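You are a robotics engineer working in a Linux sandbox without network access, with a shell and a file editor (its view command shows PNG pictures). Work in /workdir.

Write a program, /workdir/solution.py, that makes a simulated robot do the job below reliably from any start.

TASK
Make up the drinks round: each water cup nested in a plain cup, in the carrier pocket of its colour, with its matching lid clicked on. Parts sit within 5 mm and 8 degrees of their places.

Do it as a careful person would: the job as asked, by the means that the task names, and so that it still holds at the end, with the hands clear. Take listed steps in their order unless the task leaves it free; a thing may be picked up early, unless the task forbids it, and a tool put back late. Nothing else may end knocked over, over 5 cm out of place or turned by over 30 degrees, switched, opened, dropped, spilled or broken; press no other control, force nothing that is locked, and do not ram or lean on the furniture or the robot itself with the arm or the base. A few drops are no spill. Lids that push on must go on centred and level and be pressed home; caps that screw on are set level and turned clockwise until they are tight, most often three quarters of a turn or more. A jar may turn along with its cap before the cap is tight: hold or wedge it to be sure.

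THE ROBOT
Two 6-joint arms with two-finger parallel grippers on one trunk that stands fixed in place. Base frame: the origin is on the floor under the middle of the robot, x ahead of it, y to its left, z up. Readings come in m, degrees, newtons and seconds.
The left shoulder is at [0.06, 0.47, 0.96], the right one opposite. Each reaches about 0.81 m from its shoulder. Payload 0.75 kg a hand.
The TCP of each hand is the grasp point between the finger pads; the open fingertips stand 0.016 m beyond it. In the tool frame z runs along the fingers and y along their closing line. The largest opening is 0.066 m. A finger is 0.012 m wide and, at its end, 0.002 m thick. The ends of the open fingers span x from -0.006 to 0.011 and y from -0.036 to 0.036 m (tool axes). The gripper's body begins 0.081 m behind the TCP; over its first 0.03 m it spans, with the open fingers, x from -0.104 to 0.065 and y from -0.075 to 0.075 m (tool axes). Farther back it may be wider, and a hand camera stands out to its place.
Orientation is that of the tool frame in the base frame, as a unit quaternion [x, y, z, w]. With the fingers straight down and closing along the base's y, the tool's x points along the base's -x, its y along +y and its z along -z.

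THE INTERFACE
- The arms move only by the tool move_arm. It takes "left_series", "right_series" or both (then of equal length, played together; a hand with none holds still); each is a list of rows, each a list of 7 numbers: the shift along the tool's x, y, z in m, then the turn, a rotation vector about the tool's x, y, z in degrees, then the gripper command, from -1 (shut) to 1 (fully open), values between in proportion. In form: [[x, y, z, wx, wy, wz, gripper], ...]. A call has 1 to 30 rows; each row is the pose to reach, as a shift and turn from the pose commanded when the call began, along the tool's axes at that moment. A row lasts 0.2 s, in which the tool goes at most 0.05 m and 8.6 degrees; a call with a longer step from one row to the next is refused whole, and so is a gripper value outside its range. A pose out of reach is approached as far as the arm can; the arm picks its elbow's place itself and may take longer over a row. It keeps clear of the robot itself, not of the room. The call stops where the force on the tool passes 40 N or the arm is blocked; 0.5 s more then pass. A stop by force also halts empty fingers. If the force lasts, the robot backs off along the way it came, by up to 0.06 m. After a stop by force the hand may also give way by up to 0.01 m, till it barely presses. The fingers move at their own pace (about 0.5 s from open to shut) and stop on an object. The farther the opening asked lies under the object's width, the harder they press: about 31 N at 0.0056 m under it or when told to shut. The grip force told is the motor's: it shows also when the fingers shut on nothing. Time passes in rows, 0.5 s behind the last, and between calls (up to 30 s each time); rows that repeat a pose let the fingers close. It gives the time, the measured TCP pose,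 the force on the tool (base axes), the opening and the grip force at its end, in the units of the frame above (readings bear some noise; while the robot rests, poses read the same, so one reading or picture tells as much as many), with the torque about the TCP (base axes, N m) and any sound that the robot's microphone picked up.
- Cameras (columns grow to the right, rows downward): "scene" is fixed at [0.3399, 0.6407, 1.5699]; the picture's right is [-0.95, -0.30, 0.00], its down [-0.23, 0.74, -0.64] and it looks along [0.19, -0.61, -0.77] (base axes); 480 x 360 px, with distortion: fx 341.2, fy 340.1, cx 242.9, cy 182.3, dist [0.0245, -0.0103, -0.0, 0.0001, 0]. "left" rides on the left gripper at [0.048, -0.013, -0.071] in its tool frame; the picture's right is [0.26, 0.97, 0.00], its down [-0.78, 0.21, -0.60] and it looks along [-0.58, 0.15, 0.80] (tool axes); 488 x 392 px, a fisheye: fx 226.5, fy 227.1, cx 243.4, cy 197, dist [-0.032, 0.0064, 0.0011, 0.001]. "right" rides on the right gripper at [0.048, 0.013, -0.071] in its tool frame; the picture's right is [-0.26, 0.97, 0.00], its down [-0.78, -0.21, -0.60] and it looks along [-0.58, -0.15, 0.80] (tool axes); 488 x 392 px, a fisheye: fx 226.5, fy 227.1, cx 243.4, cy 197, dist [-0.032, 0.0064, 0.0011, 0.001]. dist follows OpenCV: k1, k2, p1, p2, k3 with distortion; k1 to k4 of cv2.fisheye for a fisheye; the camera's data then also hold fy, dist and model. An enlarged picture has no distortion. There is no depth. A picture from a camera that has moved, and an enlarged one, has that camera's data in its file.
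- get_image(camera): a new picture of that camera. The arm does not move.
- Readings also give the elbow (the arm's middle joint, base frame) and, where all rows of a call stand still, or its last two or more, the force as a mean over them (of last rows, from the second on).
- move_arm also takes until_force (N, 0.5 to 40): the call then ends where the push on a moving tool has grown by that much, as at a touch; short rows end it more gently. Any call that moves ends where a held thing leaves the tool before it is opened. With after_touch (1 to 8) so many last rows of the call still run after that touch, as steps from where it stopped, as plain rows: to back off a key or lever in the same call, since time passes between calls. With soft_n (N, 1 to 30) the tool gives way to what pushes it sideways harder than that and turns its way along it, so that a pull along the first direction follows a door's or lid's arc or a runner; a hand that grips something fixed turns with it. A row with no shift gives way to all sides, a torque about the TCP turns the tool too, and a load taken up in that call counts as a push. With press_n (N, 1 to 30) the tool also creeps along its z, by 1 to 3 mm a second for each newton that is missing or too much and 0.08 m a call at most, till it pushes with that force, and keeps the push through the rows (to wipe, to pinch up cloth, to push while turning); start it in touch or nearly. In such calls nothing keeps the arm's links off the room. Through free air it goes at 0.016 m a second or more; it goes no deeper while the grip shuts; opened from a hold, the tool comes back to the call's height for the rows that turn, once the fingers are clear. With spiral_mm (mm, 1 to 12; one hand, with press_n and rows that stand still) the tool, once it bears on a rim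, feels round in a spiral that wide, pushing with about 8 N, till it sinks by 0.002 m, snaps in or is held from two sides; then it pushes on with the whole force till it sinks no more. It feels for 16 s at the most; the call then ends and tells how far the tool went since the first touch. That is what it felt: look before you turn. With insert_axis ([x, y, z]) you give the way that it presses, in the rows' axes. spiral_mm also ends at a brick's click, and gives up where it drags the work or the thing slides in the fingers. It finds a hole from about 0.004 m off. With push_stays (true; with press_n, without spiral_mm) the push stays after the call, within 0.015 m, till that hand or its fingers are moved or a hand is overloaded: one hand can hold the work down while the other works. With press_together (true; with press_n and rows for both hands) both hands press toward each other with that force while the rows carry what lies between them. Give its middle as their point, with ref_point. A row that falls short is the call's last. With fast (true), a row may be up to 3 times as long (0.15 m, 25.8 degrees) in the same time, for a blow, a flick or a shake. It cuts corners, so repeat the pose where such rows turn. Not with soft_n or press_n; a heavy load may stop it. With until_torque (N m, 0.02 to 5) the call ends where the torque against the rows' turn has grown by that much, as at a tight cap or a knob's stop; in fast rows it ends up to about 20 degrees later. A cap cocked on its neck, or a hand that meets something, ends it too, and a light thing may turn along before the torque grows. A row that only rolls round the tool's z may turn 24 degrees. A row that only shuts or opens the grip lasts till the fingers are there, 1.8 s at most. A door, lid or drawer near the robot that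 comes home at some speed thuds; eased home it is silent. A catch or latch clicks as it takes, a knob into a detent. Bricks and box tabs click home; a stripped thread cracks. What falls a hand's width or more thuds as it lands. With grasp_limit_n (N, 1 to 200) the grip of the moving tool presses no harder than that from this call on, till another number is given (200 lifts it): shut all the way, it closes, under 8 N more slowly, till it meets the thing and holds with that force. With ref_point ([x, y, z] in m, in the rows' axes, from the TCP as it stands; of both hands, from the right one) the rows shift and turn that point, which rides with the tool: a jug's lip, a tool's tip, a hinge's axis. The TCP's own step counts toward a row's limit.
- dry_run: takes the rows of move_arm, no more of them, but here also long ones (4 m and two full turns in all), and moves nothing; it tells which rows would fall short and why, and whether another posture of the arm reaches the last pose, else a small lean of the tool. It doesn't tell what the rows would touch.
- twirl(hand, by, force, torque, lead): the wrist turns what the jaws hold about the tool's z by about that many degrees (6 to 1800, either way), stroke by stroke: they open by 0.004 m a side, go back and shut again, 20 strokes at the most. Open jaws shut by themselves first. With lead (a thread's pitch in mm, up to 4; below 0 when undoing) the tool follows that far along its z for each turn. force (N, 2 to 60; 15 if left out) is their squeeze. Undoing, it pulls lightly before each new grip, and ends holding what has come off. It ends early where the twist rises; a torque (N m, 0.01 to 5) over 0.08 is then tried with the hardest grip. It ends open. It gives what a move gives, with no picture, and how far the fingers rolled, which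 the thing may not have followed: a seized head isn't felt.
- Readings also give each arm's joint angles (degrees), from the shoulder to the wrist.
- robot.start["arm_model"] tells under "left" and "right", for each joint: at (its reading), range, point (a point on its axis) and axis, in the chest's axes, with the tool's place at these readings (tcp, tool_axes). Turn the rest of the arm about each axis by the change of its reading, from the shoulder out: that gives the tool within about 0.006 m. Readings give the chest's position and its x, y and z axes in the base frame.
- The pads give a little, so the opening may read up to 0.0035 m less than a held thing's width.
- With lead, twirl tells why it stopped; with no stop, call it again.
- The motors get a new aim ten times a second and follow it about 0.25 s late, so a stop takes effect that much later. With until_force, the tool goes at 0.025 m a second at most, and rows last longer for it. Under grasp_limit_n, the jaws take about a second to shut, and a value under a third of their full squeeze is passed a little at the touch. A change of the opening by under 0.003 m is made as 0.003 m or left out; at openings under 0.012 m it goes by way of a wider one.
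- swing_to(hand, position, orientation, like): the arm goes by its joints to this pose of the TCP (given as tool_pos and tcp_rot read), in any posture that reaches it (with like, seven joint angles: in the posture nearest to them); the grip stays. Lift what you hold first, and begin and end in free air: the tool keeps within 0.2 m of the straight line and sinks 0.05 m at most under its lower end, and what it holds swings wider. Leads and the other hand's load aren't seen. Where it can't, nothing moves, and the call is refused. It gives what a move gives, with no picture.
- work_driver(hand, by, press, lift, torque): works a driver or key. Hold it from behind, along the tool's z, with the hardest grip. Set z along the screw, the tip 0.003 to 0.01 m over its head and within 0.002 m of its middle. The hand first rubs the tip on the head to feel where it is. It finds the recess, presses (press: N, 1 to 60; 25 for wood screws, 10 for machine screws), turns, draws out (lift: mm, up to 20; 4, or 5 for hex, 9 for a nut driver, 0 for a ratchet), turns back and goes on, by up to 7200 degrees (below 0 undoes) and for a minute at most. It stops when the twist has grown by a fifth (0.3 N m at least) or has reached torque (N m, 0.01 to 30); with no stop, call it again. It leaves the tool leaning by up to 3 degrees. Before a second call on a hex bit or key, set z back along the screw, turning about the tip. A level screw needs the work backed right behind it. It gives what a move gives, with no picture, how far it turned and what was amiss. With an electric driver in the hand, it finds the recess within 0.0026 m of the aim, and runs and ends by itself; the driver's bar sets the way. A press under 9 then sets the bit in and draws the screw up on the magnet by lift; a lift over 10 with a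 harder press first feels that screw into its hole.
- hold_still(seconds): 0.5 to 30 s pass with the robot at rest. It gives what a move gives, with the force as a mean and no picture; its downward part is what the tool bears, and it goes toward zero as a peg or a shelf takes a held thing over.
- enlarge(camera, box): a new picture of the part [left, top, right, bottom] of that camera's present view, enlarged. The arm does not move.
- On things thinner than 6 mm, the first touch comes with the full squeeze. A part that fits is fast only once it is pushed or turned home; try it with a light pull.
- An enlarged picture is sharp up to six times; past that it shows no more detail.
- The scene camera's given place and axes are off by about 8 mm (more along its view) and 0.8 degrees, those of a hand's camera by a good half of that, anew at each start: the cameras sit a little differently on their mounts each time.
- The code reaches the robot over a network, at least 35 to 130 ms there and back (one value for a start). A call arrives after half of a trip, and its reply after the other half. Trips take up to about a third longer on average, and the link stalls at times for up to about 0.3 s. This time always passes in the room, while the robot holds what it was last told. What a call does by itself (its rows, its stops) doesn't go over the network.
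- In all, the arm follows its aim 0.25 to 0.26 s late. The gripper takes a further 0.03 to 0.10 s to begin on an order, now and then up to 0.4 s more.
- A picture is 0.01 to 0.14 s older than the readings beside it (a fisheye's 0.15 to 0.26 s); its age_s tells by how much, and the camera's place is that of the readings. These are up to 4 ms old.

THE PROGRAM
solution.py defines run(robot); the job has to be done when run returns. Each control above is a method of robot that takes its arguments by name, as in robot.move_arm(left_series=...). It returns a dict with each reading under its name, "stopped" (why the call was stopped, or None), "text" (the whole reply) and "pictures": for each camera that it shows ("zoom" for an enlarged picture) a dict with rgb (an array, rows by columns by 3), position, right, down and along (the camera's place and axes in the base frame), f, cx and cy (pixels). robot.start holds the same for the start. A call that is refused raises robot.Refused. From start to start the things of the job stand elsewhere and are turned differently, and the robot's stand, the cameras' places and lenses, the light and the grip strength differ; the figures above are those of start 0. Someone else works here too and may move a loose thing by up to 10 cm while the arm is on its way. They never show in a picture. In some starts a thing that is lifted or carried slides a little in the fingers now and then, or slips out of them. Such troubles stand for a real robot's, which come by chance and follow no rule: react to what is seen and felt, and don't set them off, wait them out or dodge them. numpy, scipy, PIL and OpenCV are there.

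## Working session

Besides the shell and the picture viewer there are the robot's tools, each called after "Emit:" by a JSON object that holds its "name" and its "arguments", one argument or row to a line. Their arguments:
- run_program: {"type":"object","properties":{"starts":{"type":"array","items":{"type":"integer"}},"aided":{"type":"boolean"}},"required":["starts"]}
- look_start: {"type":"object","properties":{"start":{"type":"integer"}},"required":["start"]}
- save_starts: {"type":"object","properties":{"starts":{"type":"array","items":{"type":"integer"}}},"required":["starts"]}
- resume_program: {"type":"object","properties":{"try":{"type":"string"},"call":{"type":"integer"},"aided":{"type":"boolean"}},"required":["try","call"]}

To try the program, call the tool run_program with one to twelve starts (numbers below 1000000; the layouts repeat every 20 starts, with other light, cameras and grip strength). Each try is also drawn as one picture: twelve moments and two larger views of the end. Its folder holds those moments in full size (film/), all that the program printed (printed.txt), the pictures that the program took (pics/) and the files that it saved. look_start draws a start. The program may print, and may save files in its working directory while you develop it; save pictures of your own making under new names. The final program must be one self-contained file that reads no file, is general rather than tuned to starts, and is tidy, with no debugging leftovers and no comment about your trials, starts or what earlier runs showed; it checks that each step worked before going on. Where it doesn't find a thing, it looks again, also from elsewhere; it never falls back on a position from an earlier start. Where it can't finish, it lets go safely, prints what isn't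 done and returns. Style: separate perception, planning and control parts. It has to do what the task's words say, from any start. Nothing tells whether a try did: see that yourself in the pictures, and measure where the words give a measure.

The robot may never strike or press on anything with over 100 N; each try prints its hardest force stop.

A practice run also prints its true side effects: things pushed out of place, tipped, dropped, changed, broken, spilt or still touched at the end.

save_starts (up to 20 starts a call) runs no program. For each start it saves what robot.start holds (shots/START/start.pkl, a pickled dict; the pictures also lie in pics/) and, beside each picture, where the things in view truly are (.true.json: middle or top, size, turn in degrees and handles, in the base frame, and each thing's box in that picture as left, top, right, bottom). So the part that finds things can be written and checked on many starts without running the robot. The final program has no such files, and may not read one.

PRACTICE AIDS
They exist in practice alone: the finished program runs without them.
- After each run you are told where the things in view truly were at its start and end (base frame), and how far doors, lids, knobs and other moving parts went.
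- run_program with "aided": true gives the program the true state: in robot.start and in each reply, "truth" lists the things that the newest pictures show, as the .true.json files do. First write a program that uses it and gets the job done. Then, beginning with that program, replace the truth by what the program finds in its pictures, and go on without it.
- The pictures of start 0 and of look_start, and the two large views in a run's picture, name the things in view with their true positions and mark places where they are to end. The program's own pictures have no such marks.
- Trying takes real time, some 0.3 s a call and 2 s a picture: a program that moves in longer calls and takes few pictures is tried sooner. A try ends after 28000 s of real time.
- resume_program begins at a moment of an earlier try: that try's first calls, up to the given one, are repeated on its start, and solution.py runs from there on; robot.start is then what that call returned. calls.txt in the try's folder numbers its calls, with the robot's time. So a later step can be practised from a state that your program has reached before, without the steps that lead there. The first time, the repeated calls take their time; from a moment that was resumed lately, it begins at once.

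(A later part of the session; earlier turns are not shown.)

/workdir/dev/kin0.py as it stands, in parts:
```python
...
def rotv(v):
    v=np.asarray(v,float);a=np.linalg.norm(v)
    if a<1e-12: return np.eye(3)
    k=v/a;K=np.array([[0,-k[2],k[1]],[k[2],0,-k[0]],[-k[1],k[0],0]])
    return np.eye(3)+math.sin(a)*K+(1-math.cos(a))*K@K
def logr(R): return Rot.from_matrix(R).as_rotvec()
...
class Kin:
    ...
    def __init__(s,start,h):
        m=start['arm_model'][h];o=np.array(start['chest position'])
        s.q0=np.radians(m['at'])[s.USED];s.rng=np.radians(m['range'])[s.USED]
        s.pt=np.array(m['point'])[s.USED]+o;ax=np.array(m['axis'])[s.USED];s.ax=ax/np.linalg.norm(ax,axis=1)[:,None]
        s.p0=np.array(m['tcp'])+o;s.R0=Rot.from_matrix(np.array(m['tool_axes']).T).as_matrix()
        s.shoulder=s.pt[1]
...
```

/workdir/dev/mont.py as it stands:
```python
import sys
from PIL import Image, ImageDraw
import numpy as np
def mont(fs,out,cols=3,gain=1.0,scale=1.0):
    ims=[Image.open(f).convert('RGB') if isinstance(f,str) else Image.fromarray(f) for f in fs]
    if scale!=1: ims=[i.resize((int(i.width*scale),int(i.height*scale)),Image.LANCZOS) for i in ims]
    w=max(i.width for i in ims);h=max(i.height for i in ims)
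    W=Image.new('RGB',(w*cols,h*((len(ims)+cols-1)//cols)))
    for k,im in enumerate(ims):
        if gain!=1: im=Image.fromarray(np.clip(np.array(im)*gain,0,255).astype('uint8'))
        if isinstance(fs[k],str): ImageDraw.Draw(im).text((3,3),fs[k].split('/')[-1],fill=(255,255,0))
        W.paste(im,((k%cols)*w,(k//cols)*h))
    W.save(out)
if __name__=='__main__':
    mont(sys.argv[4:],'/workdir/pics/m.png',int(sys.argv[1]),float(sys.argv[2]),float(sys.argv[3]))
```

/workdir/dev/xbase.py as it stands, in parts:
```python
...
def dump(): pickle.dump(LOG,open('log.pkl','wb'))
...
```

```bash
cd /workdir; cat > dev/t2.py <<'E'
import sys;sys.path.insert(0,'dev')
from kin0 import *
import pickle,json
np.set_printoptions(precision=1,suppress=True,linewidth=200)
for s in (0,5,10):
    log=pickle.load(open(f'runs/005_start{s}/log.pkl','rb'))
    for j in (0,3,5):
        rs=[r for r in log if r['tag']['tag']=='j%d'%j]
        az=-np.radians(rs[0]['left_joint angles'][0])
        e=np.array([np.array(r['left_tool_pos'])-r['tag']['p'] for r in rs])@rotv([0,0,az])*1000
        print(s,j,'rad/tan/z std',e.std(0), 'rad',e[:,0]-e[:,0].mean() if j==5 else '', 'z',e[:,2]-e[:,2].mean() if j==5 else '')
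log=pickle.load(open(f'runs/005_start0/log.pkl','rb'))
last=None
for r in log:
    c=[t['centre'] for t in r.get('truth',[]) if 'carr' in t['name']]
    if c and c!=last: print(r['tag']['tag'],r.get('time_s'),c);last=c
E
python3 dev/t2.py; cd runs/005_start10/pics; ls *.png | tr '\n' ' '
```

```text
0 0 rad/tan/z std [0.6 1.6 0.6] rad  z 
0 3 rad/tan/z std [0.5 0.6 1.7] rad  z 
0 5 rad/tan/z std [0.5 0.3 1.7] rad [ 0.8  0.6  0.5  0.4 -0.8 -0.8 -0.2 -0.1 -0.1 -0.1  0.4  0.4  0.3 -0.  -0.7 -0.7] z [ 2.6  1.1  0.9  0.5 -2.9 -0.4  1.3  1.3  1.3  1.4  0.5  0.1 -0.1 -0.9 -3.  -3. ]
5 0 rad/tan/z std [0.4 1.8 0.9] rad  z 
5 3 rad/tan/z std [0.5 0.8 1.5] rad  z 
5 5 rad/tan/z std [0.4 0.2 1.3] rad [ 0.2 -0.5  0.6  0.5 -1.1 -0.3 -0.2 -0.2 -0.1 -0.1 -0.1 -0.2 -0.   0.5  0.4  0.5] z [-0.5 -0.7 -0.1 -0.8 -1.5  1.7  1.7  1.7  1.7  1.8 -1.8 -1.9  1.  -0.8 -0.9 -0.9]
10 0 rad/tan/z std [0.5 1.8 2.4] rad  z 
10 3 rad/tan/z std [0.5 0.5 1.8] rad  z 
10 5 rad/tan/z std [0.9 0.5 2.4] rad [ 1.4  1.3  1.3  1.2  0.4  0.3 -0.4 -0.1 -0.3 -1.  -1.1 -1.1 -1.  -0.4 -0.2 -0.4] z [ 3.7  3.7  3.7  3.6 -0.1  0.  -0.6 -0.4 -0.5 -3.2 -3.2 -3.1 -2.7 -0.5 -0.8 -0.3]
start 0.0 [[0.579, 0.005, 0.771]]
carrier 112.9 [[0.585, -0.024, 0.771]]
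000_left.png 000_right.png 000_scene.png 006_left.png 008_left.png 011_left.png 013_left.png 015_left.png 019_left.png 021_left.png 025_left.png 027_left.png 031_left.png 033_left.png 037_left.png 042_left.png 053_left.png 063_left.png 073_left.png 084_left.png 094_left.png 104_left.png 115_left.png 125_left.png 135_left.png 145_left.png 156_left.png 162_left.png 165_left.png 166_zoom.png 168_left.png 169_zoom.png 171_left.png 172_zoom.png 175_left.png 177_left.png 179_left.png 181_left.png 184_left.png 187_right.png 190_right.png 192_right.png 194_right.png 196_right.png 200_right.png 202_right.png 205_right.png 208_right.png 211_right.png 213_right.png 216_right.png 219_right.png 221_right.png 222_zoom.png 224_right.png 225_zoom.png 227_right.png 228_zoom.png 231_right.png 233_right.png 235_right.png 237_right.png 239_right.png 
```

```bash
cd /workdir/runs/005_start10/pics; python3 ../../../dev/mont.py 4 1.2 0.9 006_left.png 011_left.png 015_left.png 021_left.png 162_left.png 166_zoom.png 169_zoom.png 172_zoom.png 171_left.png 190_right.png 202_right.png 208_right.png
```

```text
(no output)
```

View /workdir/pics/m.png

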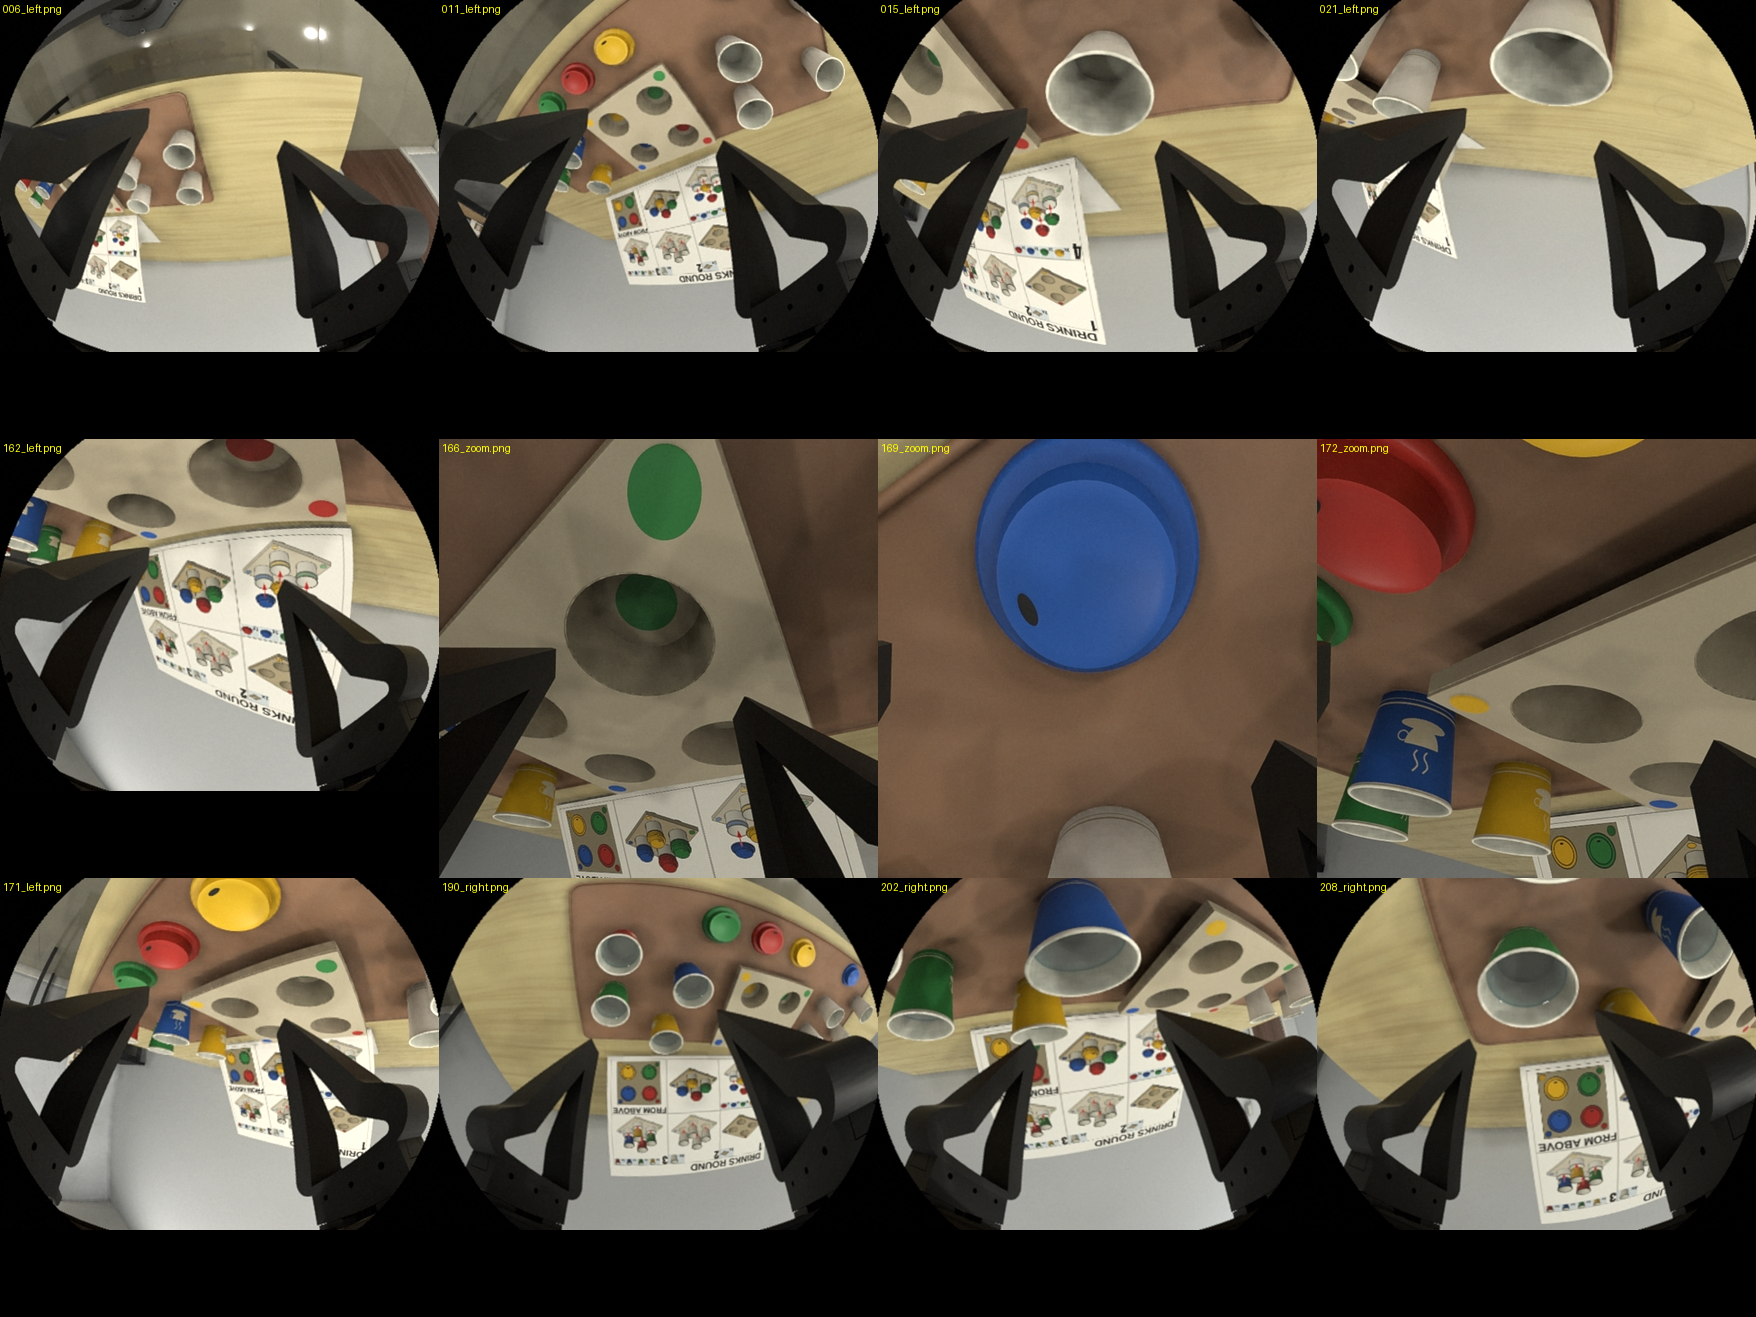

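```bash
cd /workdir; cat > dev/trk0.py <<'E'
import numpy as np, math, cv2
from kin0 import *
G=dict(rimR=.0293,bead=.0012,H=.062,wallT=.029,wallB=.0225,
       lidR=.033,skirt=.004,flR=.031,flZ=.007,bossB=.026,bossR=.0255,lidH=.0165,
       half=.094,top=.032,side=.012,pitch=.045,pocket=.026,dotO=.080,dotR=.009,discR=.014,discZ=.003)
FEAT=dict(white=0,red=1,green=2,blue=3,yellow=4,luma=5)
def unit(v): return v/np.linalg.norm(v,axis=-1,keepdims=True)
class View:
    def __init__(s,p):
        s.p=p;s.rgb=p['rgb'];s.t0=np.array(p['position'],float)
        s.R0=Rot.from_matrix(np.array([p['right'],p['down'],p['along']]).T).as_matrix()
        s.R,s.t=s.R0.copy(),s.t0.copy()
        s.f=np.array([p['f'],p.get('fy',p['f'])]);s.c=np.array([p['cx'],p['cy']]);s.k=p.get('dist');s.fish=p.get('model')=='fisheye'
        im=cv2.GaussianBlur(s.rgb.astype(np.float32),(0,0),0.7);r,g,b=im[...,0],im[...,1],im[...,2]
        s.feat=[im.min(2),r-1.4*g,1.5*(g-r),b-r,.5*(r+g)-1.5*b,im.mean(2)]
    def pix(s,P):
        c=(P-s.t)@s.R
        if not s.fish: return c[:,:2]/np.maximum(c[:,2:],1e-4)*s.f+s.c
        r=np.hypot(c[:,0],c[:,1])+1e-12;a=np.arctan2(r,c[:,2]);a2=a*a;k=s.k
        d=a*(1+a2*(k[0]+a2*(k[1]+a2*(k[2]+a2*k[3]))))
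        return c[:,:2]*(d/r)[:,None]*s.f+s.c
def ring(n,off=0):
    a=(np.arange(n)+off)*2*np.pi/n;return np.stack([np.cos(a),np.sin(a),0*a],1)
Z=np.array([0,0,1.])
def contours(kind,col,eye,G):
    """list of (name,feature,points,tangent,outward,valid) in the thing's frame"""
    out=[];u=ring(48);T=np.cross(Z,u)
    def edge(name,f,c,r,n1,n2,crease=False,sgn=1):
        P=np.array(c)+r*u;v=unit(eye-P)
        N1=u*n1[0]+Z*n1[1];N2=u*n2[0]+Z*n2[1]
        a,b=(N1*v).sum(1),(N2*v).sum(1)
        if crease: out.append((name,f,P,T,sgn*u,(a>.1)&(b>.1)))
        else:
            m=unit(np.cross(T,v));m*=np.sign((m*(N1+N2)).sum(1))[:,None]
            out.append((name,f,P,T,m,a*b<0))
    def wall(name,f,r0,z0,r1,z1,n):
        k=(r1-r0)/(z1-z0);d=np.hypot(*eye[:2]);c=(r0+k*(eye[2]-z0))/d
        for sg in(-1,1):
            a=math.atan2(eye[1],eye[0])+sg*math.acos(np.clip(c,-1,1));w=np.array([np.cos(a),np.sin(a),0])
            t=(np.arange(n)+.5)/n;P=np.outer(r0+t*(r1-r0),w)+np.outer(z0+t*(z1-z0),Z)
            out.append((name,f,P,np.tile(unit(w*k+Z),(n,1)),np.tile(w,(n,1)),np.full(n,abs(c)<.95)))
    def flat(name,f,c,r,n=24,sgn=1):
        w=ring(n);out.append((name,f,np.array(c)+r*w,np.cross(Z,w),sgn*w,np.full(n,eye[2]>c[2])))
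    if kind=='cup':
        C=G['rimR']*u+Z*(G['H']-G['bead']);v=unit(eye-C);m=unit(np.cross(T,v));m*=np.sign((m*u).sum(1))[:,None]
        out.append(('rim','white',C+G['bead']*m,T,m,np.ones(48,bool)))
        out.append(('rimin','white',C-G['bead']*m,T,-m,np.ones(48,bool)))
        wall('wall',col,G['wallB'],0,G['wallB']+(G['wallT']-G['wallB'])*.9,G['H']*.9,10)
        edge('base',col,[0,0,0],G['wallB'],(0,-1),(1,-.105))
    elif kind=='lid':
        edge('lid0',col,[0,0,0],G['lidR'],(0,-1),(1,0))
        edge('lid1',col,[0,0,G['skirt']],G['lidR'],(1,0),(.8,.6))
        edge('lid2',col,[0,0,G['flZ']],G['flR'],(.8,.6),(0,1))
        edge('boss',col,[0,0,G['lidH']],G['bossR'],(1,.05),(0,1))
        edge('bossc','luma',[0,0,G['lidH']],G['bossR'],(1,.05),(0,1),True)
    else:
        for i,(sx,sy) in enumerate([(1,1),(-1,1),(-1,-1),(1,-1)]):
            flat('pocket','luma',[sx*G['pitch'],sy*G['pitch'],G['top']],G['pocket'],36,-1)
            flat('dot',col[i],[sx*G['dotO'],sy*G['dotO'],G['top']],G['dotR'],16)
            a=np.array([[1,0,0],[0,1,0],[-1,0,0],[0,-1,0]][i],float);t=np.cross(Z,a)
            P=a*G['half']+np.outer(np.linspace(-.9,.9,20)*G['half'],t)+Z*G['top']
            out.append(('edge','luma',P,np.tile(t,(20,1)),np.tile(a,(20,1)),np.ones(20,bool)))
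    return out
def hidden(P,eye,r0,z0,r1,z1):
    d=eye-P;dz=np.where(abs(d[:,2])<1e-9,1e-9,d[:,2])
    a,b=(z0-P[:,2])/dz,(z1-P[:,2])/dz;lo=np.maximum(np.minimum(a,b),0);hi=np.minimum(np.maximum(a,b),1)
    k=(r1-r0)/(z1-z0);ra=r0+k*(P[:,2]-z0);rb=k*d[:,2]
    A=(d[:,:2]**2).sum(1)-rb**2;B=(P[:,:2]*d[:,:2]).sum(1)-ra*rb;C=(P[:,:2]**2).sum(1)-ra**2
    t=np.clip(-B/np.maximum(A,1e-12),lo,hi);f=lambda t:A*t*t+2*B*t+C
    return (lo<hi)&(np.minimum(np.minimum(f(t),f(lo)),f(hi))<0)
class Thing:
    def __init__(s,kind,col,p,R=None): s.kind=kind;s.col=col;s.p=np.array(p,float);s.R=np.eye(3) if R is None else R
    def solids(s):
        return {'cup':[(.0235,0,.0312,.063)],'lid':[(.034,0,.034,.007),(.027,.007,.027,.018)],'car':[]}[s.kind]
def samples(v,things,G,mask):
    S=dict(P=[],T=[],M=[],ok=[],f=[],name=[],i=[])
    for i,th in enumerate(things):
        eye=(v.t-th.p)@th.R
        for name,f,P,T,M,ok in contours(th.kind,th.col,eye,G):
            if th.kind=='lid' and name in('lid0','lid1','lid2'): ok=ok&~hidden(P,eye,.0265,.0075,.0265,.018)
            if name=='boss':
                Q=P+(P-eye)*((P[:,2]-.006)/(eye[2]-P[:,2]))[:,None];ok=ok&(np.hypot(Q[:,0],Q[:,1])>.034)
            if name in('base','wall'): ok=ok&~hidden(P,eye,.031,.059,.031,.062)
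            S['P'].append(P@th.R.T+th.p);S['T'].append(T@th.R.T);S['M'].append(M@th.R.T);S['ok'].append(ok)
            n=len(P);S['f']+=[FEAT[f]]*n;S['name']+=[name]*n;S['i']+=[i]*n
    S={k:np.concatenate(x) if k in('P','T','M','ok') else np.array(x) for k,x in S.items()}
    if mask is None: return S
    P=S['P']
    for i,th in enumerate(things):
        L=(P-th.p)@th.R;eye=(v.t-th.p)@th.R
        for so in th.solids(): S['ok']&=~(hidden(L,eye,*so)&(S['i']!=i))
        if th.kind=='car':
            t=(.032-L[:,2])/(eye[2]-L[:,2]);Q=L+(eye-L)*t[:,None]
            S['ok']&=~((t>0)&(np.abs(Q[:,:2]).max(1)<.096)&(S['i']!=i))
    u=v.pix(P);t=unit(v.pix(P+S['T']*1e-4)-u);n=np.stack([t[:,1],-t[:,0]],1)
    n*=np.sign(((v.pix(P+S['M']*1e-4)-u)*n).sum(1))[:,None];S['u']=u;S['n']=n
    h,w=mask.shape;ui=np.rint(np.clip(u,-1,1000)).astype(int)
    ins=(ui[:,0]>=3)&(ui[:,0]<w-3)&(ui[:,1]>=3)&(ui[:,1]<h-3)&(((P-v.t)@v.R)[:,2]>.02)
    S['ok']&=ins&mask[np.clip(ui[:,1],0,h-1),np.clip(ui[:,0],0,w-1)]
    return S
def profiles(v,u,n,f,reach):
    s=np.arange(-reach-1,reach+1.01,.5,dtype=np.float32)
    X=(u[:,:1]+n[:,:1]*s).astype(np.float32);Y=(u[:,1:]+n[:,1:]*s).astype(np.float32)
    pr=np.zeros(X.shape,np.float32)
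    for k in set(f):
        m=f==k;pr[m]=cv2.remap(v.feat[k],X[m],Y[m],cv2.INTER_LINEAR,borderMode=cv2.BORDER_REPLICATE)
    return s[2:-2],(pr[:,:-4]-pr[:,4:])/2
def search(v,u,n,f,reach):
    s,g=profiles(v,u,n,f,reach)
    pk=np.zeros_like(g,bool);pk[:,1:-1]=(g[:,1:-1]>=g[:,:-2])&(g[:,1:-1]>g[:,2:])&(g[:,1:-1]>2.5)
    sc=np.where(pk,np.sqrt(np.maximum(g,0))*np.exp(-.5*(s/reach)**2*2),0);j=np.clip(sc.argmax(1),1,len(s)-2);r=np.arange(len(j))
    a,b,c=g[r,j-1],g[r,j],g[r,j+1];d=s[j]+.5*np.clip(.5*(a-c)/np.minimum(a-2*b+c,-1e-6),-1,1)
    return d,np.where(sc.max(1)>0,b,0)
def darkmask(v):
    im=cv2.GaussianBlur(v.rgb,(0,0),1.2).astype(int);m=(im.max(2)<48)&(np.ptp(im,axis=2)<12)
    m=cv2.morphologyEx(m.astype('uint8'),cv2.MORPH_OPEN,np.ones((5,5)))
    return cv2.dilate(m,np.ones((9,9)))==0
def coarse(v,things,mask,rng=30):
    S=samples(v,things,G,mask);k=S['ok']&(S['name']!='rimin');u,n,f=S['u'][k],S['n'][k],S['f'][k]
    best=(-1,None)
    gx=[cv2.Sobel(cv2.GaussianBlur(x,(0,0),1.5),cv2.CV_32F,1,0)/8 for x in v.feat];gy=[cv2.Sobel(cv2.GaussianBlur(x,(0,0),1.5),cv2.CV_32F,0,1)/8 for x in v.feat]
    gx=np.array(gx);gy=np.array(gy);h,w=mask.shape;P=S['P'][k];R,t=v.R.copy(),v.t.copy()
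    J=[]
    for e in np.eye(3):
        v.R=R@rotv(e*1e-3);J.append((v.pix(P)-u)/1e-3)
    v.R=R
    for e in np.eye(3)[2:]:
        v.t=t+R@e*1e-4;J.append((v.pix(P)-u)/1e-4)
    v.t=t;J=np.array(J);F=v.f[0];st=3/226
    g=np.array(np.meshgrid(np.arange(-10,11)*st,np.arange(-10,11)*st,np.arange(-3,4)*.025,np.arange(-2,3)*.005)).reshape(4,-1).T
    U=np.rint(u+np.einsum('gk,knd->gnd',g,J)).astype(int);x=np.clip(U[...,0],0,w-1);y=np.clip(U[...,1],0,h-1)
    sc=np.clip(-(gx[f,y,x]*n[:,0]+gy[f,y,x]*n[:,1]),0,8).sum(1);b=g[sc.argmax()]
    v.R=R@rotv(b[:3]);v.t=t+R[:,2]*b[3]
def jac(v,P,n):
    u=v.pix(P);return np.stack([((v.pix(P+e*1e-5)-u)*n).sum(1)/1e-5 for e in np.eye(3)],1)
def fit(v,things,mask,reaches=(8,8,5,5,3,3,3),zs=1):
    for reach in reaches:
        S=samples(v,things,G,mask);k=S['ok']&(S['name']!='rimin');d,g=search(v,S['u'][k],S['n'][k],S['f'][k],reach*zs)
        P=S['P'][k];A=jac(v,P,S['n'][k]);J=-np.hstack([A,np.cross(P-v.t,A)]);x=np.zeros(6)
        for it in range(6):
            r=d-J@x;w=np.clip(g/8,0,1)/(1+(r/(zs*max(reach/4,.7)))**2)
            x=np.linalg.solve(J.T@(J*w[:,None])+np.diag([1/.02**2]*3+[1/.1**2]*3),J.T@(w*d))
        v.t=v.t+x[:3];v.R=rotv(x[3:])@v.R
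    S=samples(v,things,G,mask);k=S['ok'];S['d']=np.zeros(len(k));S['g']=np.zeros(len(k))
    S['d'][k],S['g'][k]=search(v,S['u'][k],S['n'][k],S['f'][k],3*zs)
    return S
def draw(v,S,sc=2):
    im=cv2.resize(np.clip(v.rgb*1.2,0,255).astype('uint8'),None,fx=sc,fy=sc,interpolation=cv2.INTER_CUBIC)
    for u,d,g in zip(S['u'][S['ok']],S['d'][S['ok']],S['g'][S['ok']]):
        cv2.circle(im,tuple(np.rint((u*sc+(sc-1)/2)*16).astype(int).tolist()),16,(255,0,255) if g==0 else (0,255,255) if abs(d)<1 else (255,60,0),-1,cv2.LINE_AA,4)
    return im
E
cat > dev/t3.py <<'E'
import sys;sys.path.insert(0,'dev')
from trk0 import *
from mont import mont
import pickle,json
np.set_printoptions(precision=1,suppress=True,linewidth=200)
def world(log):
    W={}
    for k,r in enumerate(log):
        pass
def things_at(truths):
    out=[];nw=0;nl=0
    for t in truths:
        c=t['centre'];p=[c[0],c[1],.755]
        if t['name']=='cup carrier': out.append(Thing('car',['red','green','yellow','blue'],p,rotv([0,0,np.radians(t['yaw']+90)])))
        if t['name']=='plain cup': out.append(Thing('cup','white',p))
        if t['name']=='water cup': out.append(Thing('cup',['red','blue','green','yellow'][nw],p));nw+=1
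        if t['name']=='cup lid': out.append(Thing('lid',['red','blue','green','yellow'][nl],p));nl+=1
    return out
if __name__=='__main__':
  res=[];ims=[]
  for s in (0,5,10):
    log=pickle.load(open(f'runs/005_start{s}/log.pkl','rb'))
    T0=[t for t in json.load(open(f'shots/{s}/pics/000_scene.true.json'))['things']]
    for r in log[1:]:
        if 'left_tool_pos' in r: last=r
        for t in r.get('truth',[]):
            if t['name']=='cup carrier': T0=[t if x['name']=='cup carrier' else x for x in T0]
        for c,p in r['pictures'].items():
            tag=r['tag']['tag'];h=r['tag']['h']
            if tag in('park',): continue
            v=View(p);th=things_at(T0);m=darkmask(v)
            if c=='zoom':
                v.R,v.t=pv.R.copy(),pv.t.copy();S=fit(v,th,m,(3,3,3),2)
            else:
                coarse(v,th,m);S=fit(v,th,m);pv=v
            dR=v.R@v.R0.T;tcp=np.array(last[h+'_tool_pos']);dp=dR@(tcp-v.t0)+v.t-tcp
            q=np.array(last[h+'_joint angles'])[Kin.USED];az=np.radians(q[0])*(-1 if h=='left' else 1);Q=rotv([0,0,az])
            k=S['ok']&(S['name']!='rimin');inl=((S['g']>0)&(abs(S['d'])<1))[k].mean()
            if tag not in('joint','fingers'): print(s,c[0],'%-11s'%tag,'q',np.rint(q[[0,1,2,4]]),'dp',dp@Q*1000,'dr',np.degrees(logr(dR))@Q,'n',k.sum(),'in %.2f'%inl)
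            res.append(dict(s=s,h=h,tag=tag,p=p,R=v.R,t=v.t,th=th,inl=inl,q=q,dp=dp,dR=dR,last=last,zoom=c=='zoom'))
            if s==10 and tag not in('joint','fingers'): ims.append(draw(v,S))
  pickle.dump(res,open('dev/res0.pkl','wb'))
  mont([ims[i] for i in(1,5,13,15,20,25)],'pics/m.png',3,1,.66)
E
python3 dev/t3.py | grep -v ' z ' | awk '$1!=0'
```

```text
5 l survey      q [44.  3. 96. 67.] dp [ 5.6  5.2 -2.1] dr [ 2.9  0.6 -2.7] n 599 in 0.84
5 l survey      q [56. 17. 79. 66.] dp [ 6.4  4.2 -0.9] dr [ 3.1  0.8 -2.3] n 835 in 0.80
5 l hover       q [34. 52. 40. 86.] dp [ 6.2  2.2 -2.4] dr [ 2.5  1.  -2.3] n 156 in 0.77
5 l low         q [34. 53. 44. 81.] dp [ 6.9  2.4 -1.9] dr [ 2.   1.9 -3.1] n 137 in 0.82
5 l hover       q [ 31.   4. 134.  -1.] dp [ 6.8 -4.5 -1.5] dr [ 2.8  0.7 -3.5] n 546 in 0.78
5 l low         q [ 31.   9. 135.  -8.] dp [ 6.7 -6.5 -0. ] dr [ 2.6  0.6 -3.7] n 492 in 0.76
5 l hover       q [39. 23. 94. 45.] dp [ 6.3  0.7 -1.1] dr [ 3.   0.7 -3.1] n 433 in 0.90
5 l low         q [39. 26. 95. 40.] dp [ 6.5  0.2 -1.1] dr [ 2.9  0.7 -3.2] n 382 in 0.87
5 l hover       q [ 40.  -3. 136.  16.] dp [ 6.5 -1.  -0.5] dr [ 2.8  0.6 -3.8] n 595 in 0.84
5 l low         q [ 40.   1. 138.   8.] dp [ 6.4 -2.5 -0.5] dr [ 2.7  0.6 -3.9] n 572 in 0.79
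5 l carrier     q [47. 53. 43. 52.] dp [ 8.4  0.5 -1.4] dr [ 3.   1.4 -2.3] n 286 in 0.50
5 l carrier low q [47. 56. 45. 47.] dp [ 6.3 -0.9 -2.6] dr [ 3.4 -0.1 -2.7] n 189 in 0.51
5 l carrier     q [53. 56. 43. 69.] dp [ 5.6  0.7 -2.3] dr [ 3.3  0.6 -2.3] n 465 in 0.65
5 l lid         q [56. 28. 90. 55.] dp [ 5.8  3.5 -1.8] dr [ 2.6  0.8 -3.3] n 762 in 0.77
5 l lid         q [ 61.  26. 102.   8.] dp [ 5.6 -4.2 -0.2] dr [ 2.9  0.8 -3.2] n 634 in 0.68
5 r survey      q [ 26. -13. 114.  66.] dp [-0.8 -3.6 -7.8] dr [-0.4  0.8 -2.7] n 954 in 0.71
5 r survey      q [ 44.  -5. 107.  59.] dp [-0.2 -5.1 -6.9] dr [ 0.2  0.9 -2.5] n 902 in 0.76
5 r hover       q [ 20.  -4. 127.  57.] dp [-3.  -2.7 -7.4] dr [-1.1  0.7 -2.2] n 479 in 0.83
5 r low         q [ 20.   0. 130.  50.] dp [-2.8 -2.1 -6.9] dr [-1.1  0.6 -2.2] n 465 in 0.82
5 r hover       q [ 20.  -3. 140.  -2.] dp [ 2.2  1.1 -7.5] dr [ 1.4  0.8 -1.2] n 554 in 0.73
5 r low         q [ 20.   4. 142. -10.] dp [ 2.5  2.2 -6.8] dr [ 1.6  0.8 -1. ] n 509 in 0.79
5 r hover       q [  8.  18. 100.  42.] dp [-0.2 -1.2 -8.2] dr [ 0.4  0.9 -1.8] n 137 in 0.93
5 r low         q [  8.  22. 102.  37.] dp [-0.4 -1.  -7.6] dr [ 0.3  0.9 -1.8] n 111 in 0.96
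5 r hover       q [ 29.  18. 106.  24.] dp [ 0.7  0.1 -7.5] dr [ 0.6  0.9 -1.8] n 452 in 0.62
5 r low         q [ 29.  21. 108.  19.] dp [ 0.9  0.7 -7.4] dr [ 0.7  0.8 -2. ] n 429 in 0.62
5 r carrier     q [37. 49. 45. 81.] dp [-2.3 -4.4 -7.8] dr [-0.6  0.4 -3. ] n 337 in 0.57
5 r carrier low q [37. 50. 50. 75.] dp [-0.9 -3.5 -6.7] dr [-0.7  1.2 -3.4] n 255 in 0.54
5 r carrier     q [43. 40. 70. 72.] dp [-2.7 -3.2 -6.1] dr [-1.2  0.7 -2.5] n 529 in 0.63
5 r lid         q [ 37.  -0. 130.  42.] dp [-2.4 -1.7 -6.3] dr [-0.6  0.9 -2.1] n 527 in 0.72
5 r lid         q [ 53.  10. 130.  -3.] dp [ 1.1  0.2 -6.8] dr [ 1.6  0.8 -1.1] n 840 in 0.60
10 l survey      q [34. 16. 79. 71.] dp [7.1 6.4 0.7] dr [ 1.4  0.4 -1.6] n 666 in 0.83
10 l survey      q [46. 27. 63. 71.] dp [6.2 7.5 0.8] dr [ 1.4  0.3 -1.6] n 832 in 0.80
10 l hover       q [31. 51. 44. 62.] dp [6.9 3.9 1.9] dr [ 1.7  0.4 -1.2] n 211 in 0.66
10 l low         q [31. 52. 48. 57.] dp [7.2 3.6 1.5] dr [ 1.5  0.5 -1.9] n 192 in 0.76
10 l hover       q [ 20.  26. 102.  11.] dp [6.3 1.  2.5] dr [ 1.5  0.6 -2. ] n 313 in 0.83
10 l low         q [ 20.  27. 103.   5.] dp [6.1 0.4 2.5] dr [ 1.6  0.5 -2. ] n 282 in 0.82
10 l hover       q [35. 34. 74. 52.] dp [7.  4.5 1.6] dr [ 1.6  0.4 -1.8] n 620 in 0.86
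10 l low         q [36. 36. 77. 47.] dp [7.1 4.3 1.4] dr [ 1.6  0.3 -1.7] n 556 in 0.85
10 l hover       q [ 24.  11. 118.  21.] dp [6.8 3.1 1.6] dr [ 1.5  0.2 -2. ] n 386 in 0.91
10 l low         q [ 24.  13. 120.  14.] dp [6.5 2.9 2. ] dr [ 1.4  0.2 -2. ] n 337 in 0.91
10 l carrier     q [40. 59. 42. 27.] dp [4.5 1.2 4.1] dr [ 2.2  0.6 -1. ] n 330 in 0.77
10 l carrier low q [40. 62. 43. 22.] dp [3.9 0.3 4.7] dr [ 2.1  0.7 -1. ] n 309 in 0.58
10 l carrier     q [45. 58. 44. 52.] dp [5.8 4.4 1.5] dr [ 1.6  0.4 -1.5] n 474 in 0.68
10 l lid         q [39. 22. 98. 51.] dp [6.9 5.7 1.4] dr [ 1.2  0.5 -2.1] n 706 in 0.79
10 l lid         q [52. 33. 90. 13.] dp [4.5 4.  2.5] dr [ 1.6  0.4 -1.9] n 742 in 0.73
10 r survey      q [22.  6. 93. 68.] dp [-3.7  2.2  0.2] dr [0.3 0.3 1. ] n 965 in 0.73
10 r survey      q [38. 12. 85. 64.] dp [-4.4  1.3  1.3] dr [0.2 0.2 0.9] n 965 in 0.76
10 r hover       q [17. 24. 89. 68.] dp [-4.2  2.5  1.1] dr [0.6 0.  1.1] n 512 in 0.78
10 r low         q [16. 26. 91. 63.] dp [-4.4  2.4  1.8] dr [ 0.5 -0.1  1.1] n 415 in 0.80
10 r hover       q [ 27.  21. 108.   8.] dp [-5.8  1.8 -0.5] dr [-0.5  0.   0.3] n 711 in 0.69
10 r low         q [ 27.  24. 109.   2.] dp [-5.6  2.3 -0.2] dr [-0.6  0.1  0.2] n 683 in 0.68
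10 r hover       q [13. 29. 84. 49.] dp [-5.3  3.5  1. ] dr [-0.   0.3  0.9] n 344 in 0.85
10 r low         q [13. 32. 85. 44.] dp [-5.1  2.6  0.8] dr [0.  0.2 1. ] n 262 in 0.82
10 r hover       q [21. 40. 68. 41.] dp [-4.   1.1  0.2] dr [-0.   0.7  0.4] n 252 in 0.68
10 r low         q [20. 42. 69. 36.] dp [-4.4  1.6  0.4] dr [-0.1  0.6  0.4] n 231 in 0.72
10 r carrier     q [33. 52. 44. 51.] dp [-4.8  2.5  1.9] dr [-0.4  0.1  0.5] n 419 in 0.61
10 r carrier low q [33. 55. 47. 46.] dp [-5.   2.3  1.2] dr [-0.4  0.   0.5] n 383 in 0.55
10 r carrier     q [38. 55. 40. 77.] dp [-3.9  2.1  2.8] dr [ 0.2 -0.   0.9] n 575 in 0.63
10 r lid         q [36. 25. 95. 53.] dp [-5.8  1.9  3.1] dr [0.5 0.2 1.2] n 608 in 0.76
10 r lid         q [ 44.  21. 112.   3.] dp [-6.1  1.5  0.3] dr [-0.6 -0.1  0.2] n 879 in 0.64
```

View /workdir/pics/m.png

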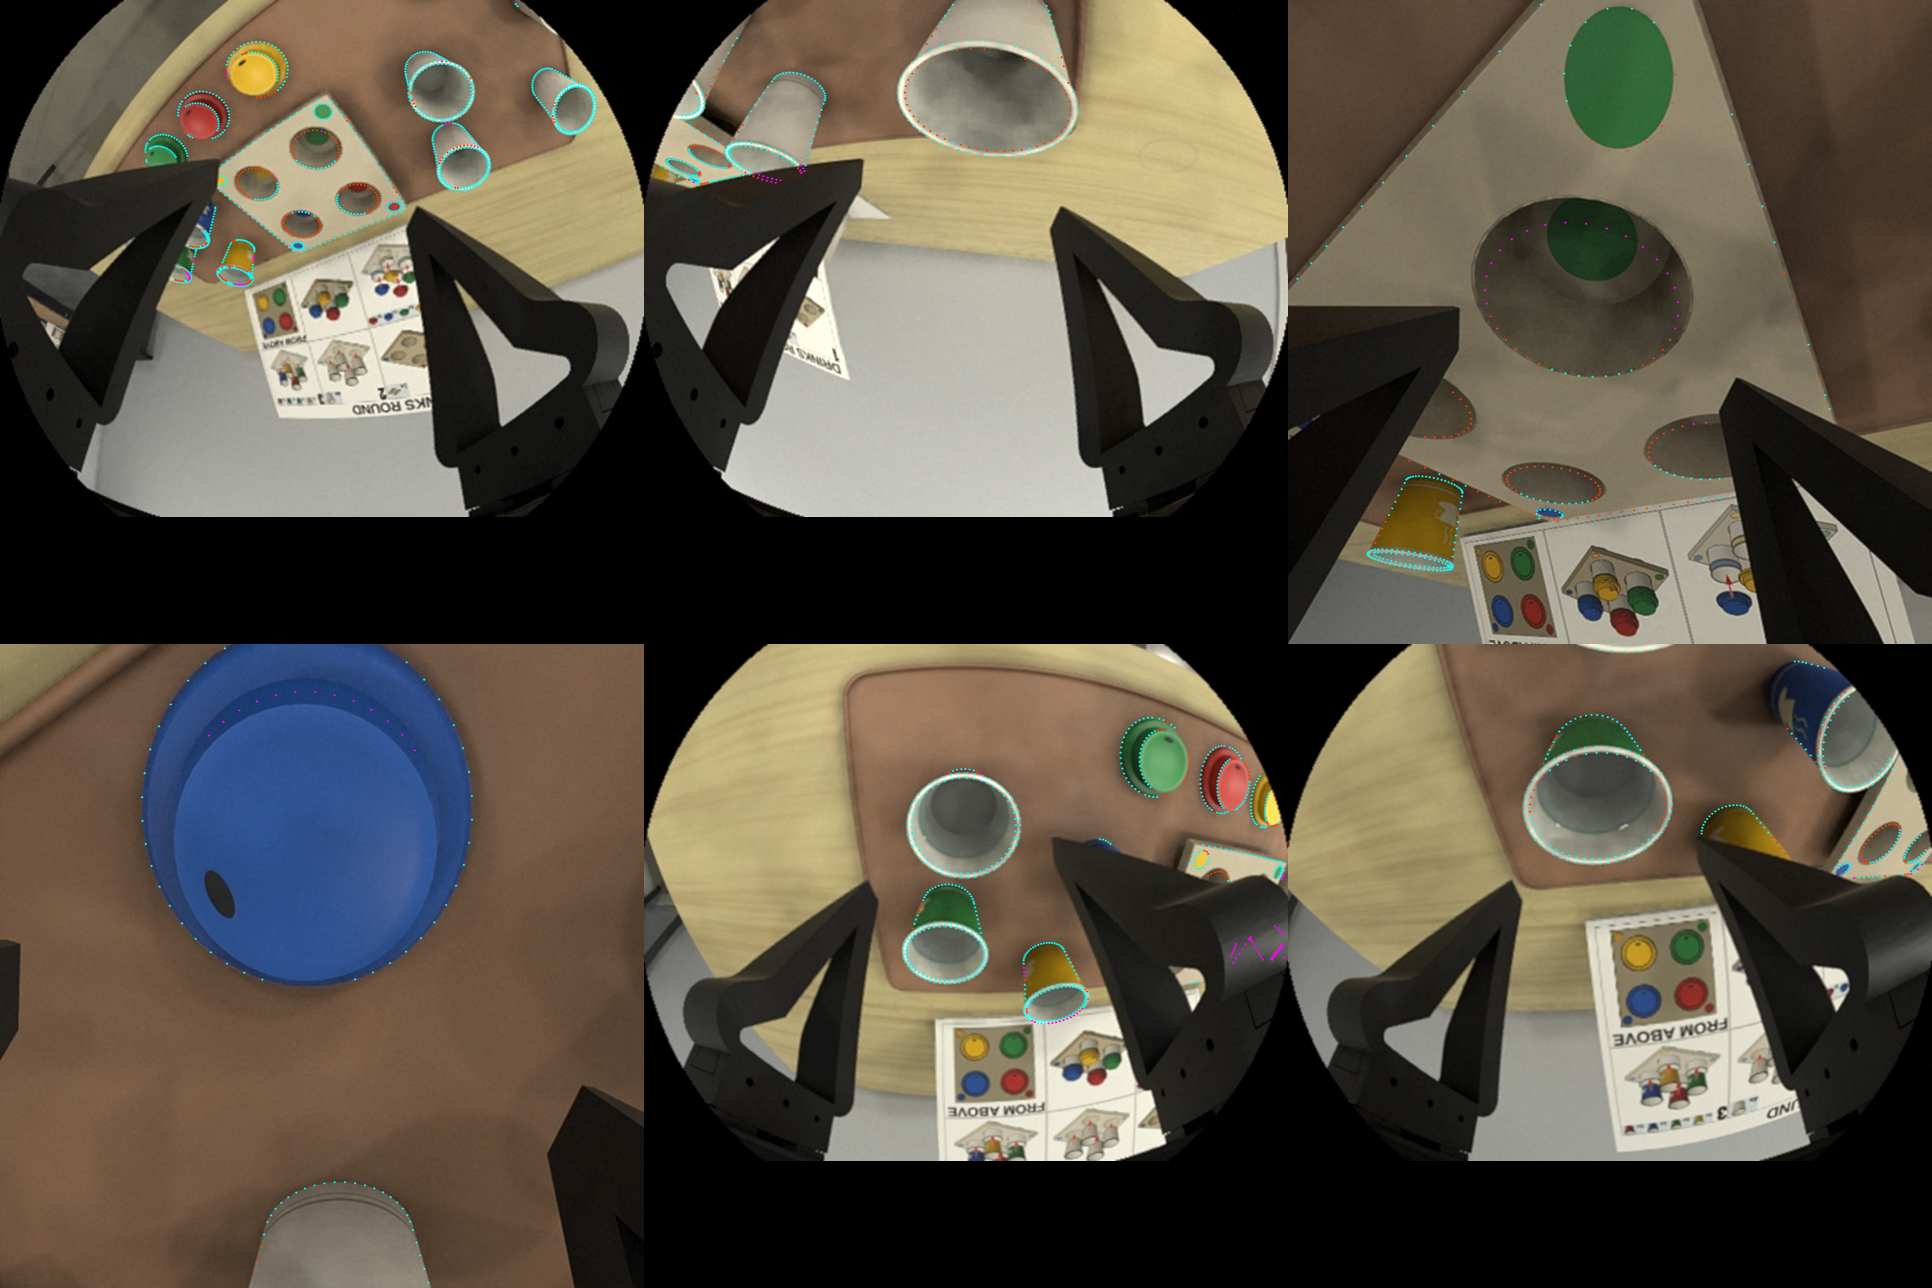

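```bash
cd /workdir; cat > dev/t4.py <<'E'
import sys;sys.path.insert(0,'dev')
from trk0 import *
from t3 import *
import trk0
res=[r for r in pickle.load(open('dev/res0.pkl','rb')) if r['tag'] not in('joint','fingers')]
G.update(pocket=.0275,pitch=.043,bossR=.024,bossB=.0245)
keys=['rimR','bead','H','wallT','wallB','lidR','skirt','flR','flZ','bossR','lidH','half','top','pitch','pocket','dotO','dotR']
V=[]
for r in res:
    v=View(r['p']);v.R,v.t=r['R'],r['t'];V.append((v,darkmask(v),r))
ids={}
for v,m,r in V:
    for i,t in enumerate(r['th']):
        k=(r['s'],tuple(t.p));r['th'][i]=ids.setdefault(k,(len(ids),t,t.p.copy(),np.zeros(1)))[1];r.setdefault('ix',[]).append(ids[k][0])
nk=len(keys);N=nk+3*len(ids)+6;bias=np.zeros(6)
for it in range(10):
    H=np.zeros((N,N));b=np.zeros(N);back=[];st={}
    for v,m,r in V:
        zs=2 if r['zoom'] else 1;reach=(6 if it<4 else 3)*zs
        S=samples(v,r['th'],G,m);k=S['ok']&(S['name']!='rimin');d,g=search(v,S['u'][k],S['n'][k],S['f'][k],reach)
        P=S['P'][k];A=jac(v,P,S['n'][k]);Jc=-np.hstack([A,np.cross(P-v.t,A)]);J=np.zeros((len(P),N))
        for j,key in enumerate(keys):
            G2=dict(G);G2[key]+=1e-5;J[:,j]=((samples(v,r['th'],G2,None)['P'][k]-P)*A).sum(1)/1e-5
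        ix=np.array(r['ix'])[S['i'][k]];rr=np.arange(len(P));pp=np.array([t.p for t in r['th']])[S['i'][k]]
        J[rr,nk+3*ix]=A[:,0];J[rr,nk+3*ix+1]=A[:,1];J[rr,nk+3*ix+2]=np.cross(P-pp,A)[:,2]*np.isin(S['name'][k],['pocket','dot','edge'])
        J[rr,N-6+S['f'][k]]=np.where(S['name'][k]=='pocket',0,1);d=d-bias[S['f'][k]]*np.where(S['name'][k]=='pocket',0,1)
        dist=np.linalg.norm(P-v.t,axis=1)
        w=np.clip(g/6,0,1)/(1+(d/(zs*(1.5 if it<4 else .5)))**2)*np.minimum(1,(.15/dist)**2)
        Hc=Jc.T@(Jc*w[:,None])+np.eye(6)*10;B=Jc.T@(J*w[:,None]);bc=Jc.T@(w*d);Hi=np.linalg.inv(Hc)
        H+=J.T@(J*w[:,None])-B.T@Hi@B;b+=J.T@(w*d)-B.T@Hi@bc;back.append((Hi,B,bc))
        for n in set(S['name'][k]): st.setdefault(n,[]).append(d[(S['name'][k]==n)&(g>0)]/zs)
    for k_,(i,t,p0,_) in ids.items():
        for a in range(2): H[nk+3*i+a,nk+3*i+a]+=1/.0001**2;b[nk+3*i+a]+=(p0[a]-t.p[a])/.0001**2
        H[nk+3*i+2,nk+3*i+2]+=1/.01**2
    H[:nk,:nk]+=np.eye(nk)/.001**2;H[-6:,-6:]+=np.eye(6)
    x=np.linalg.solve(H,b);bias+=x[-6:]
    for j,key in enumerate(keys): G[key]+=x[j]
    for k_,(i,t,p0,_) in ids.items(): t.p[:2]+=x[nk+3*i:nk+3*i+2];t.R=rotv([0,0,x[nk+3*i+2]])@t.R
    for (v,m,r),(Hi,B,bc) in zip(V,back):
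        y=Hi@(bc-B@x);v.t=v.t+y[:3];v.R=rotv(y[3:])@v.R;r['R'],r['t']=v.R,v.t
    if it%3==0: print({k:round(G[k]*1000,2).item() for k in keys},bias*10)
print({str(n):(np.median(np.concatenate(x)).round(2).item(),np.median(abs(np.concatenate(x))).round(2).item()) for n,x in st.items()})
pickle.dump((res,G),open('dev/res1.pkl','wb'))
ims=[draw(v,fit(v,r['th'],m,()),2) for v,m,r in V if r['zoom']]
mont([ims[i] for i in(0,1,2,9,10,11)],'pics/m.png',3,1,.6)
E
time python3 dev/t4.py
```

```text
{'rimR': 29.63, 'bead': 0.91, 'H': 62.12, 'wallT': 29.95, 'wallB': 22.3, 'lidR': 32.64, 'skirt': 3.08, 'flR': 30.35, 'flZ': 6.45, 'bossR': 24.26, 'lidH': 16.95, 'half': 93.98, 'top': 31.88, 'pitch': 44.99, 'pocket': 28.22, 'dotO': 80.03, 'dotR': 8.89} [ 4.  -1.1 -1.7 -1.3 -0.6  1. ]
{'rimR': 29.66, 'bead': 0.87, 'H': 62.15, 'wallT': 30.08, 'wallB': 22.24, 'lidR': 32.58, 'skirt': 3.17, 'flR': 30.5, 'flZ': 6.23, 'bossR': 24.25, 'lidH': 17.08, 'half': 93.9, 'top': 31.9, 'pitch': 45.94, 'pocket': 29.08, 'dotO': 79.95, 'dotR': 8.9} [ 4.5 -1.2 -1.8 -1.3 -0.5  1.7]
{'rimR': 29.76, 'bead': 0.77, 'H': 62.05, 'wallT': 30.05, 'wallB': 22.26, 'lidR': 32.59, 'skirt': 3.12, 'flR': 30.63, 'flZ': 6.13, 'bossR': 24.26, 'lidH': 17.08, 'half': 93.89, 'top': 31.9, 'pitch': 45.94, 'pocket': 29.08, 'dotO': 79.96, 'dotR': 8.92} [ 4.7 -1.3 -1.8 -1.3 -0.7  1.5]
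{'rimR': 29.77, 'bead': 0.76, 'H': 62.05, 'wallT': 30.06, 'wallB': 22.26, 'lidR': 32.59, 'skirt': 3.11, 'flR': 30.78, 'flZ': 6.02, 'bossR': 24.26, 'lidH': 17.08, 'half': 93.89, 'top': 31.9, 'pitch': 45.94, 'pocket': 29.08, 'dotO': 79.96, 'dotR': 8.92} [ 4.7 -1.3 -1.8 -1.3 -0.7  1.5]
{'base': (-0.08, 0.21), 'lid0': (-0.04, 0.15), 'bossc': (-0.0, 0.14), 'boss': (0.05, 0.16), 'pocket': (0.07, 0.15), 'rim': (0.08, 0.21), 'dot': (-0.07, 0.25), 'edge': (0.0, 0.15), 'lid1': (-0.01, 0.19), 'wall': (-0.06, 0.24), 'lid2': (0.07, 0.18)}
real	1m49.575s
user	3m32.627s
sys	0m0.627s
```

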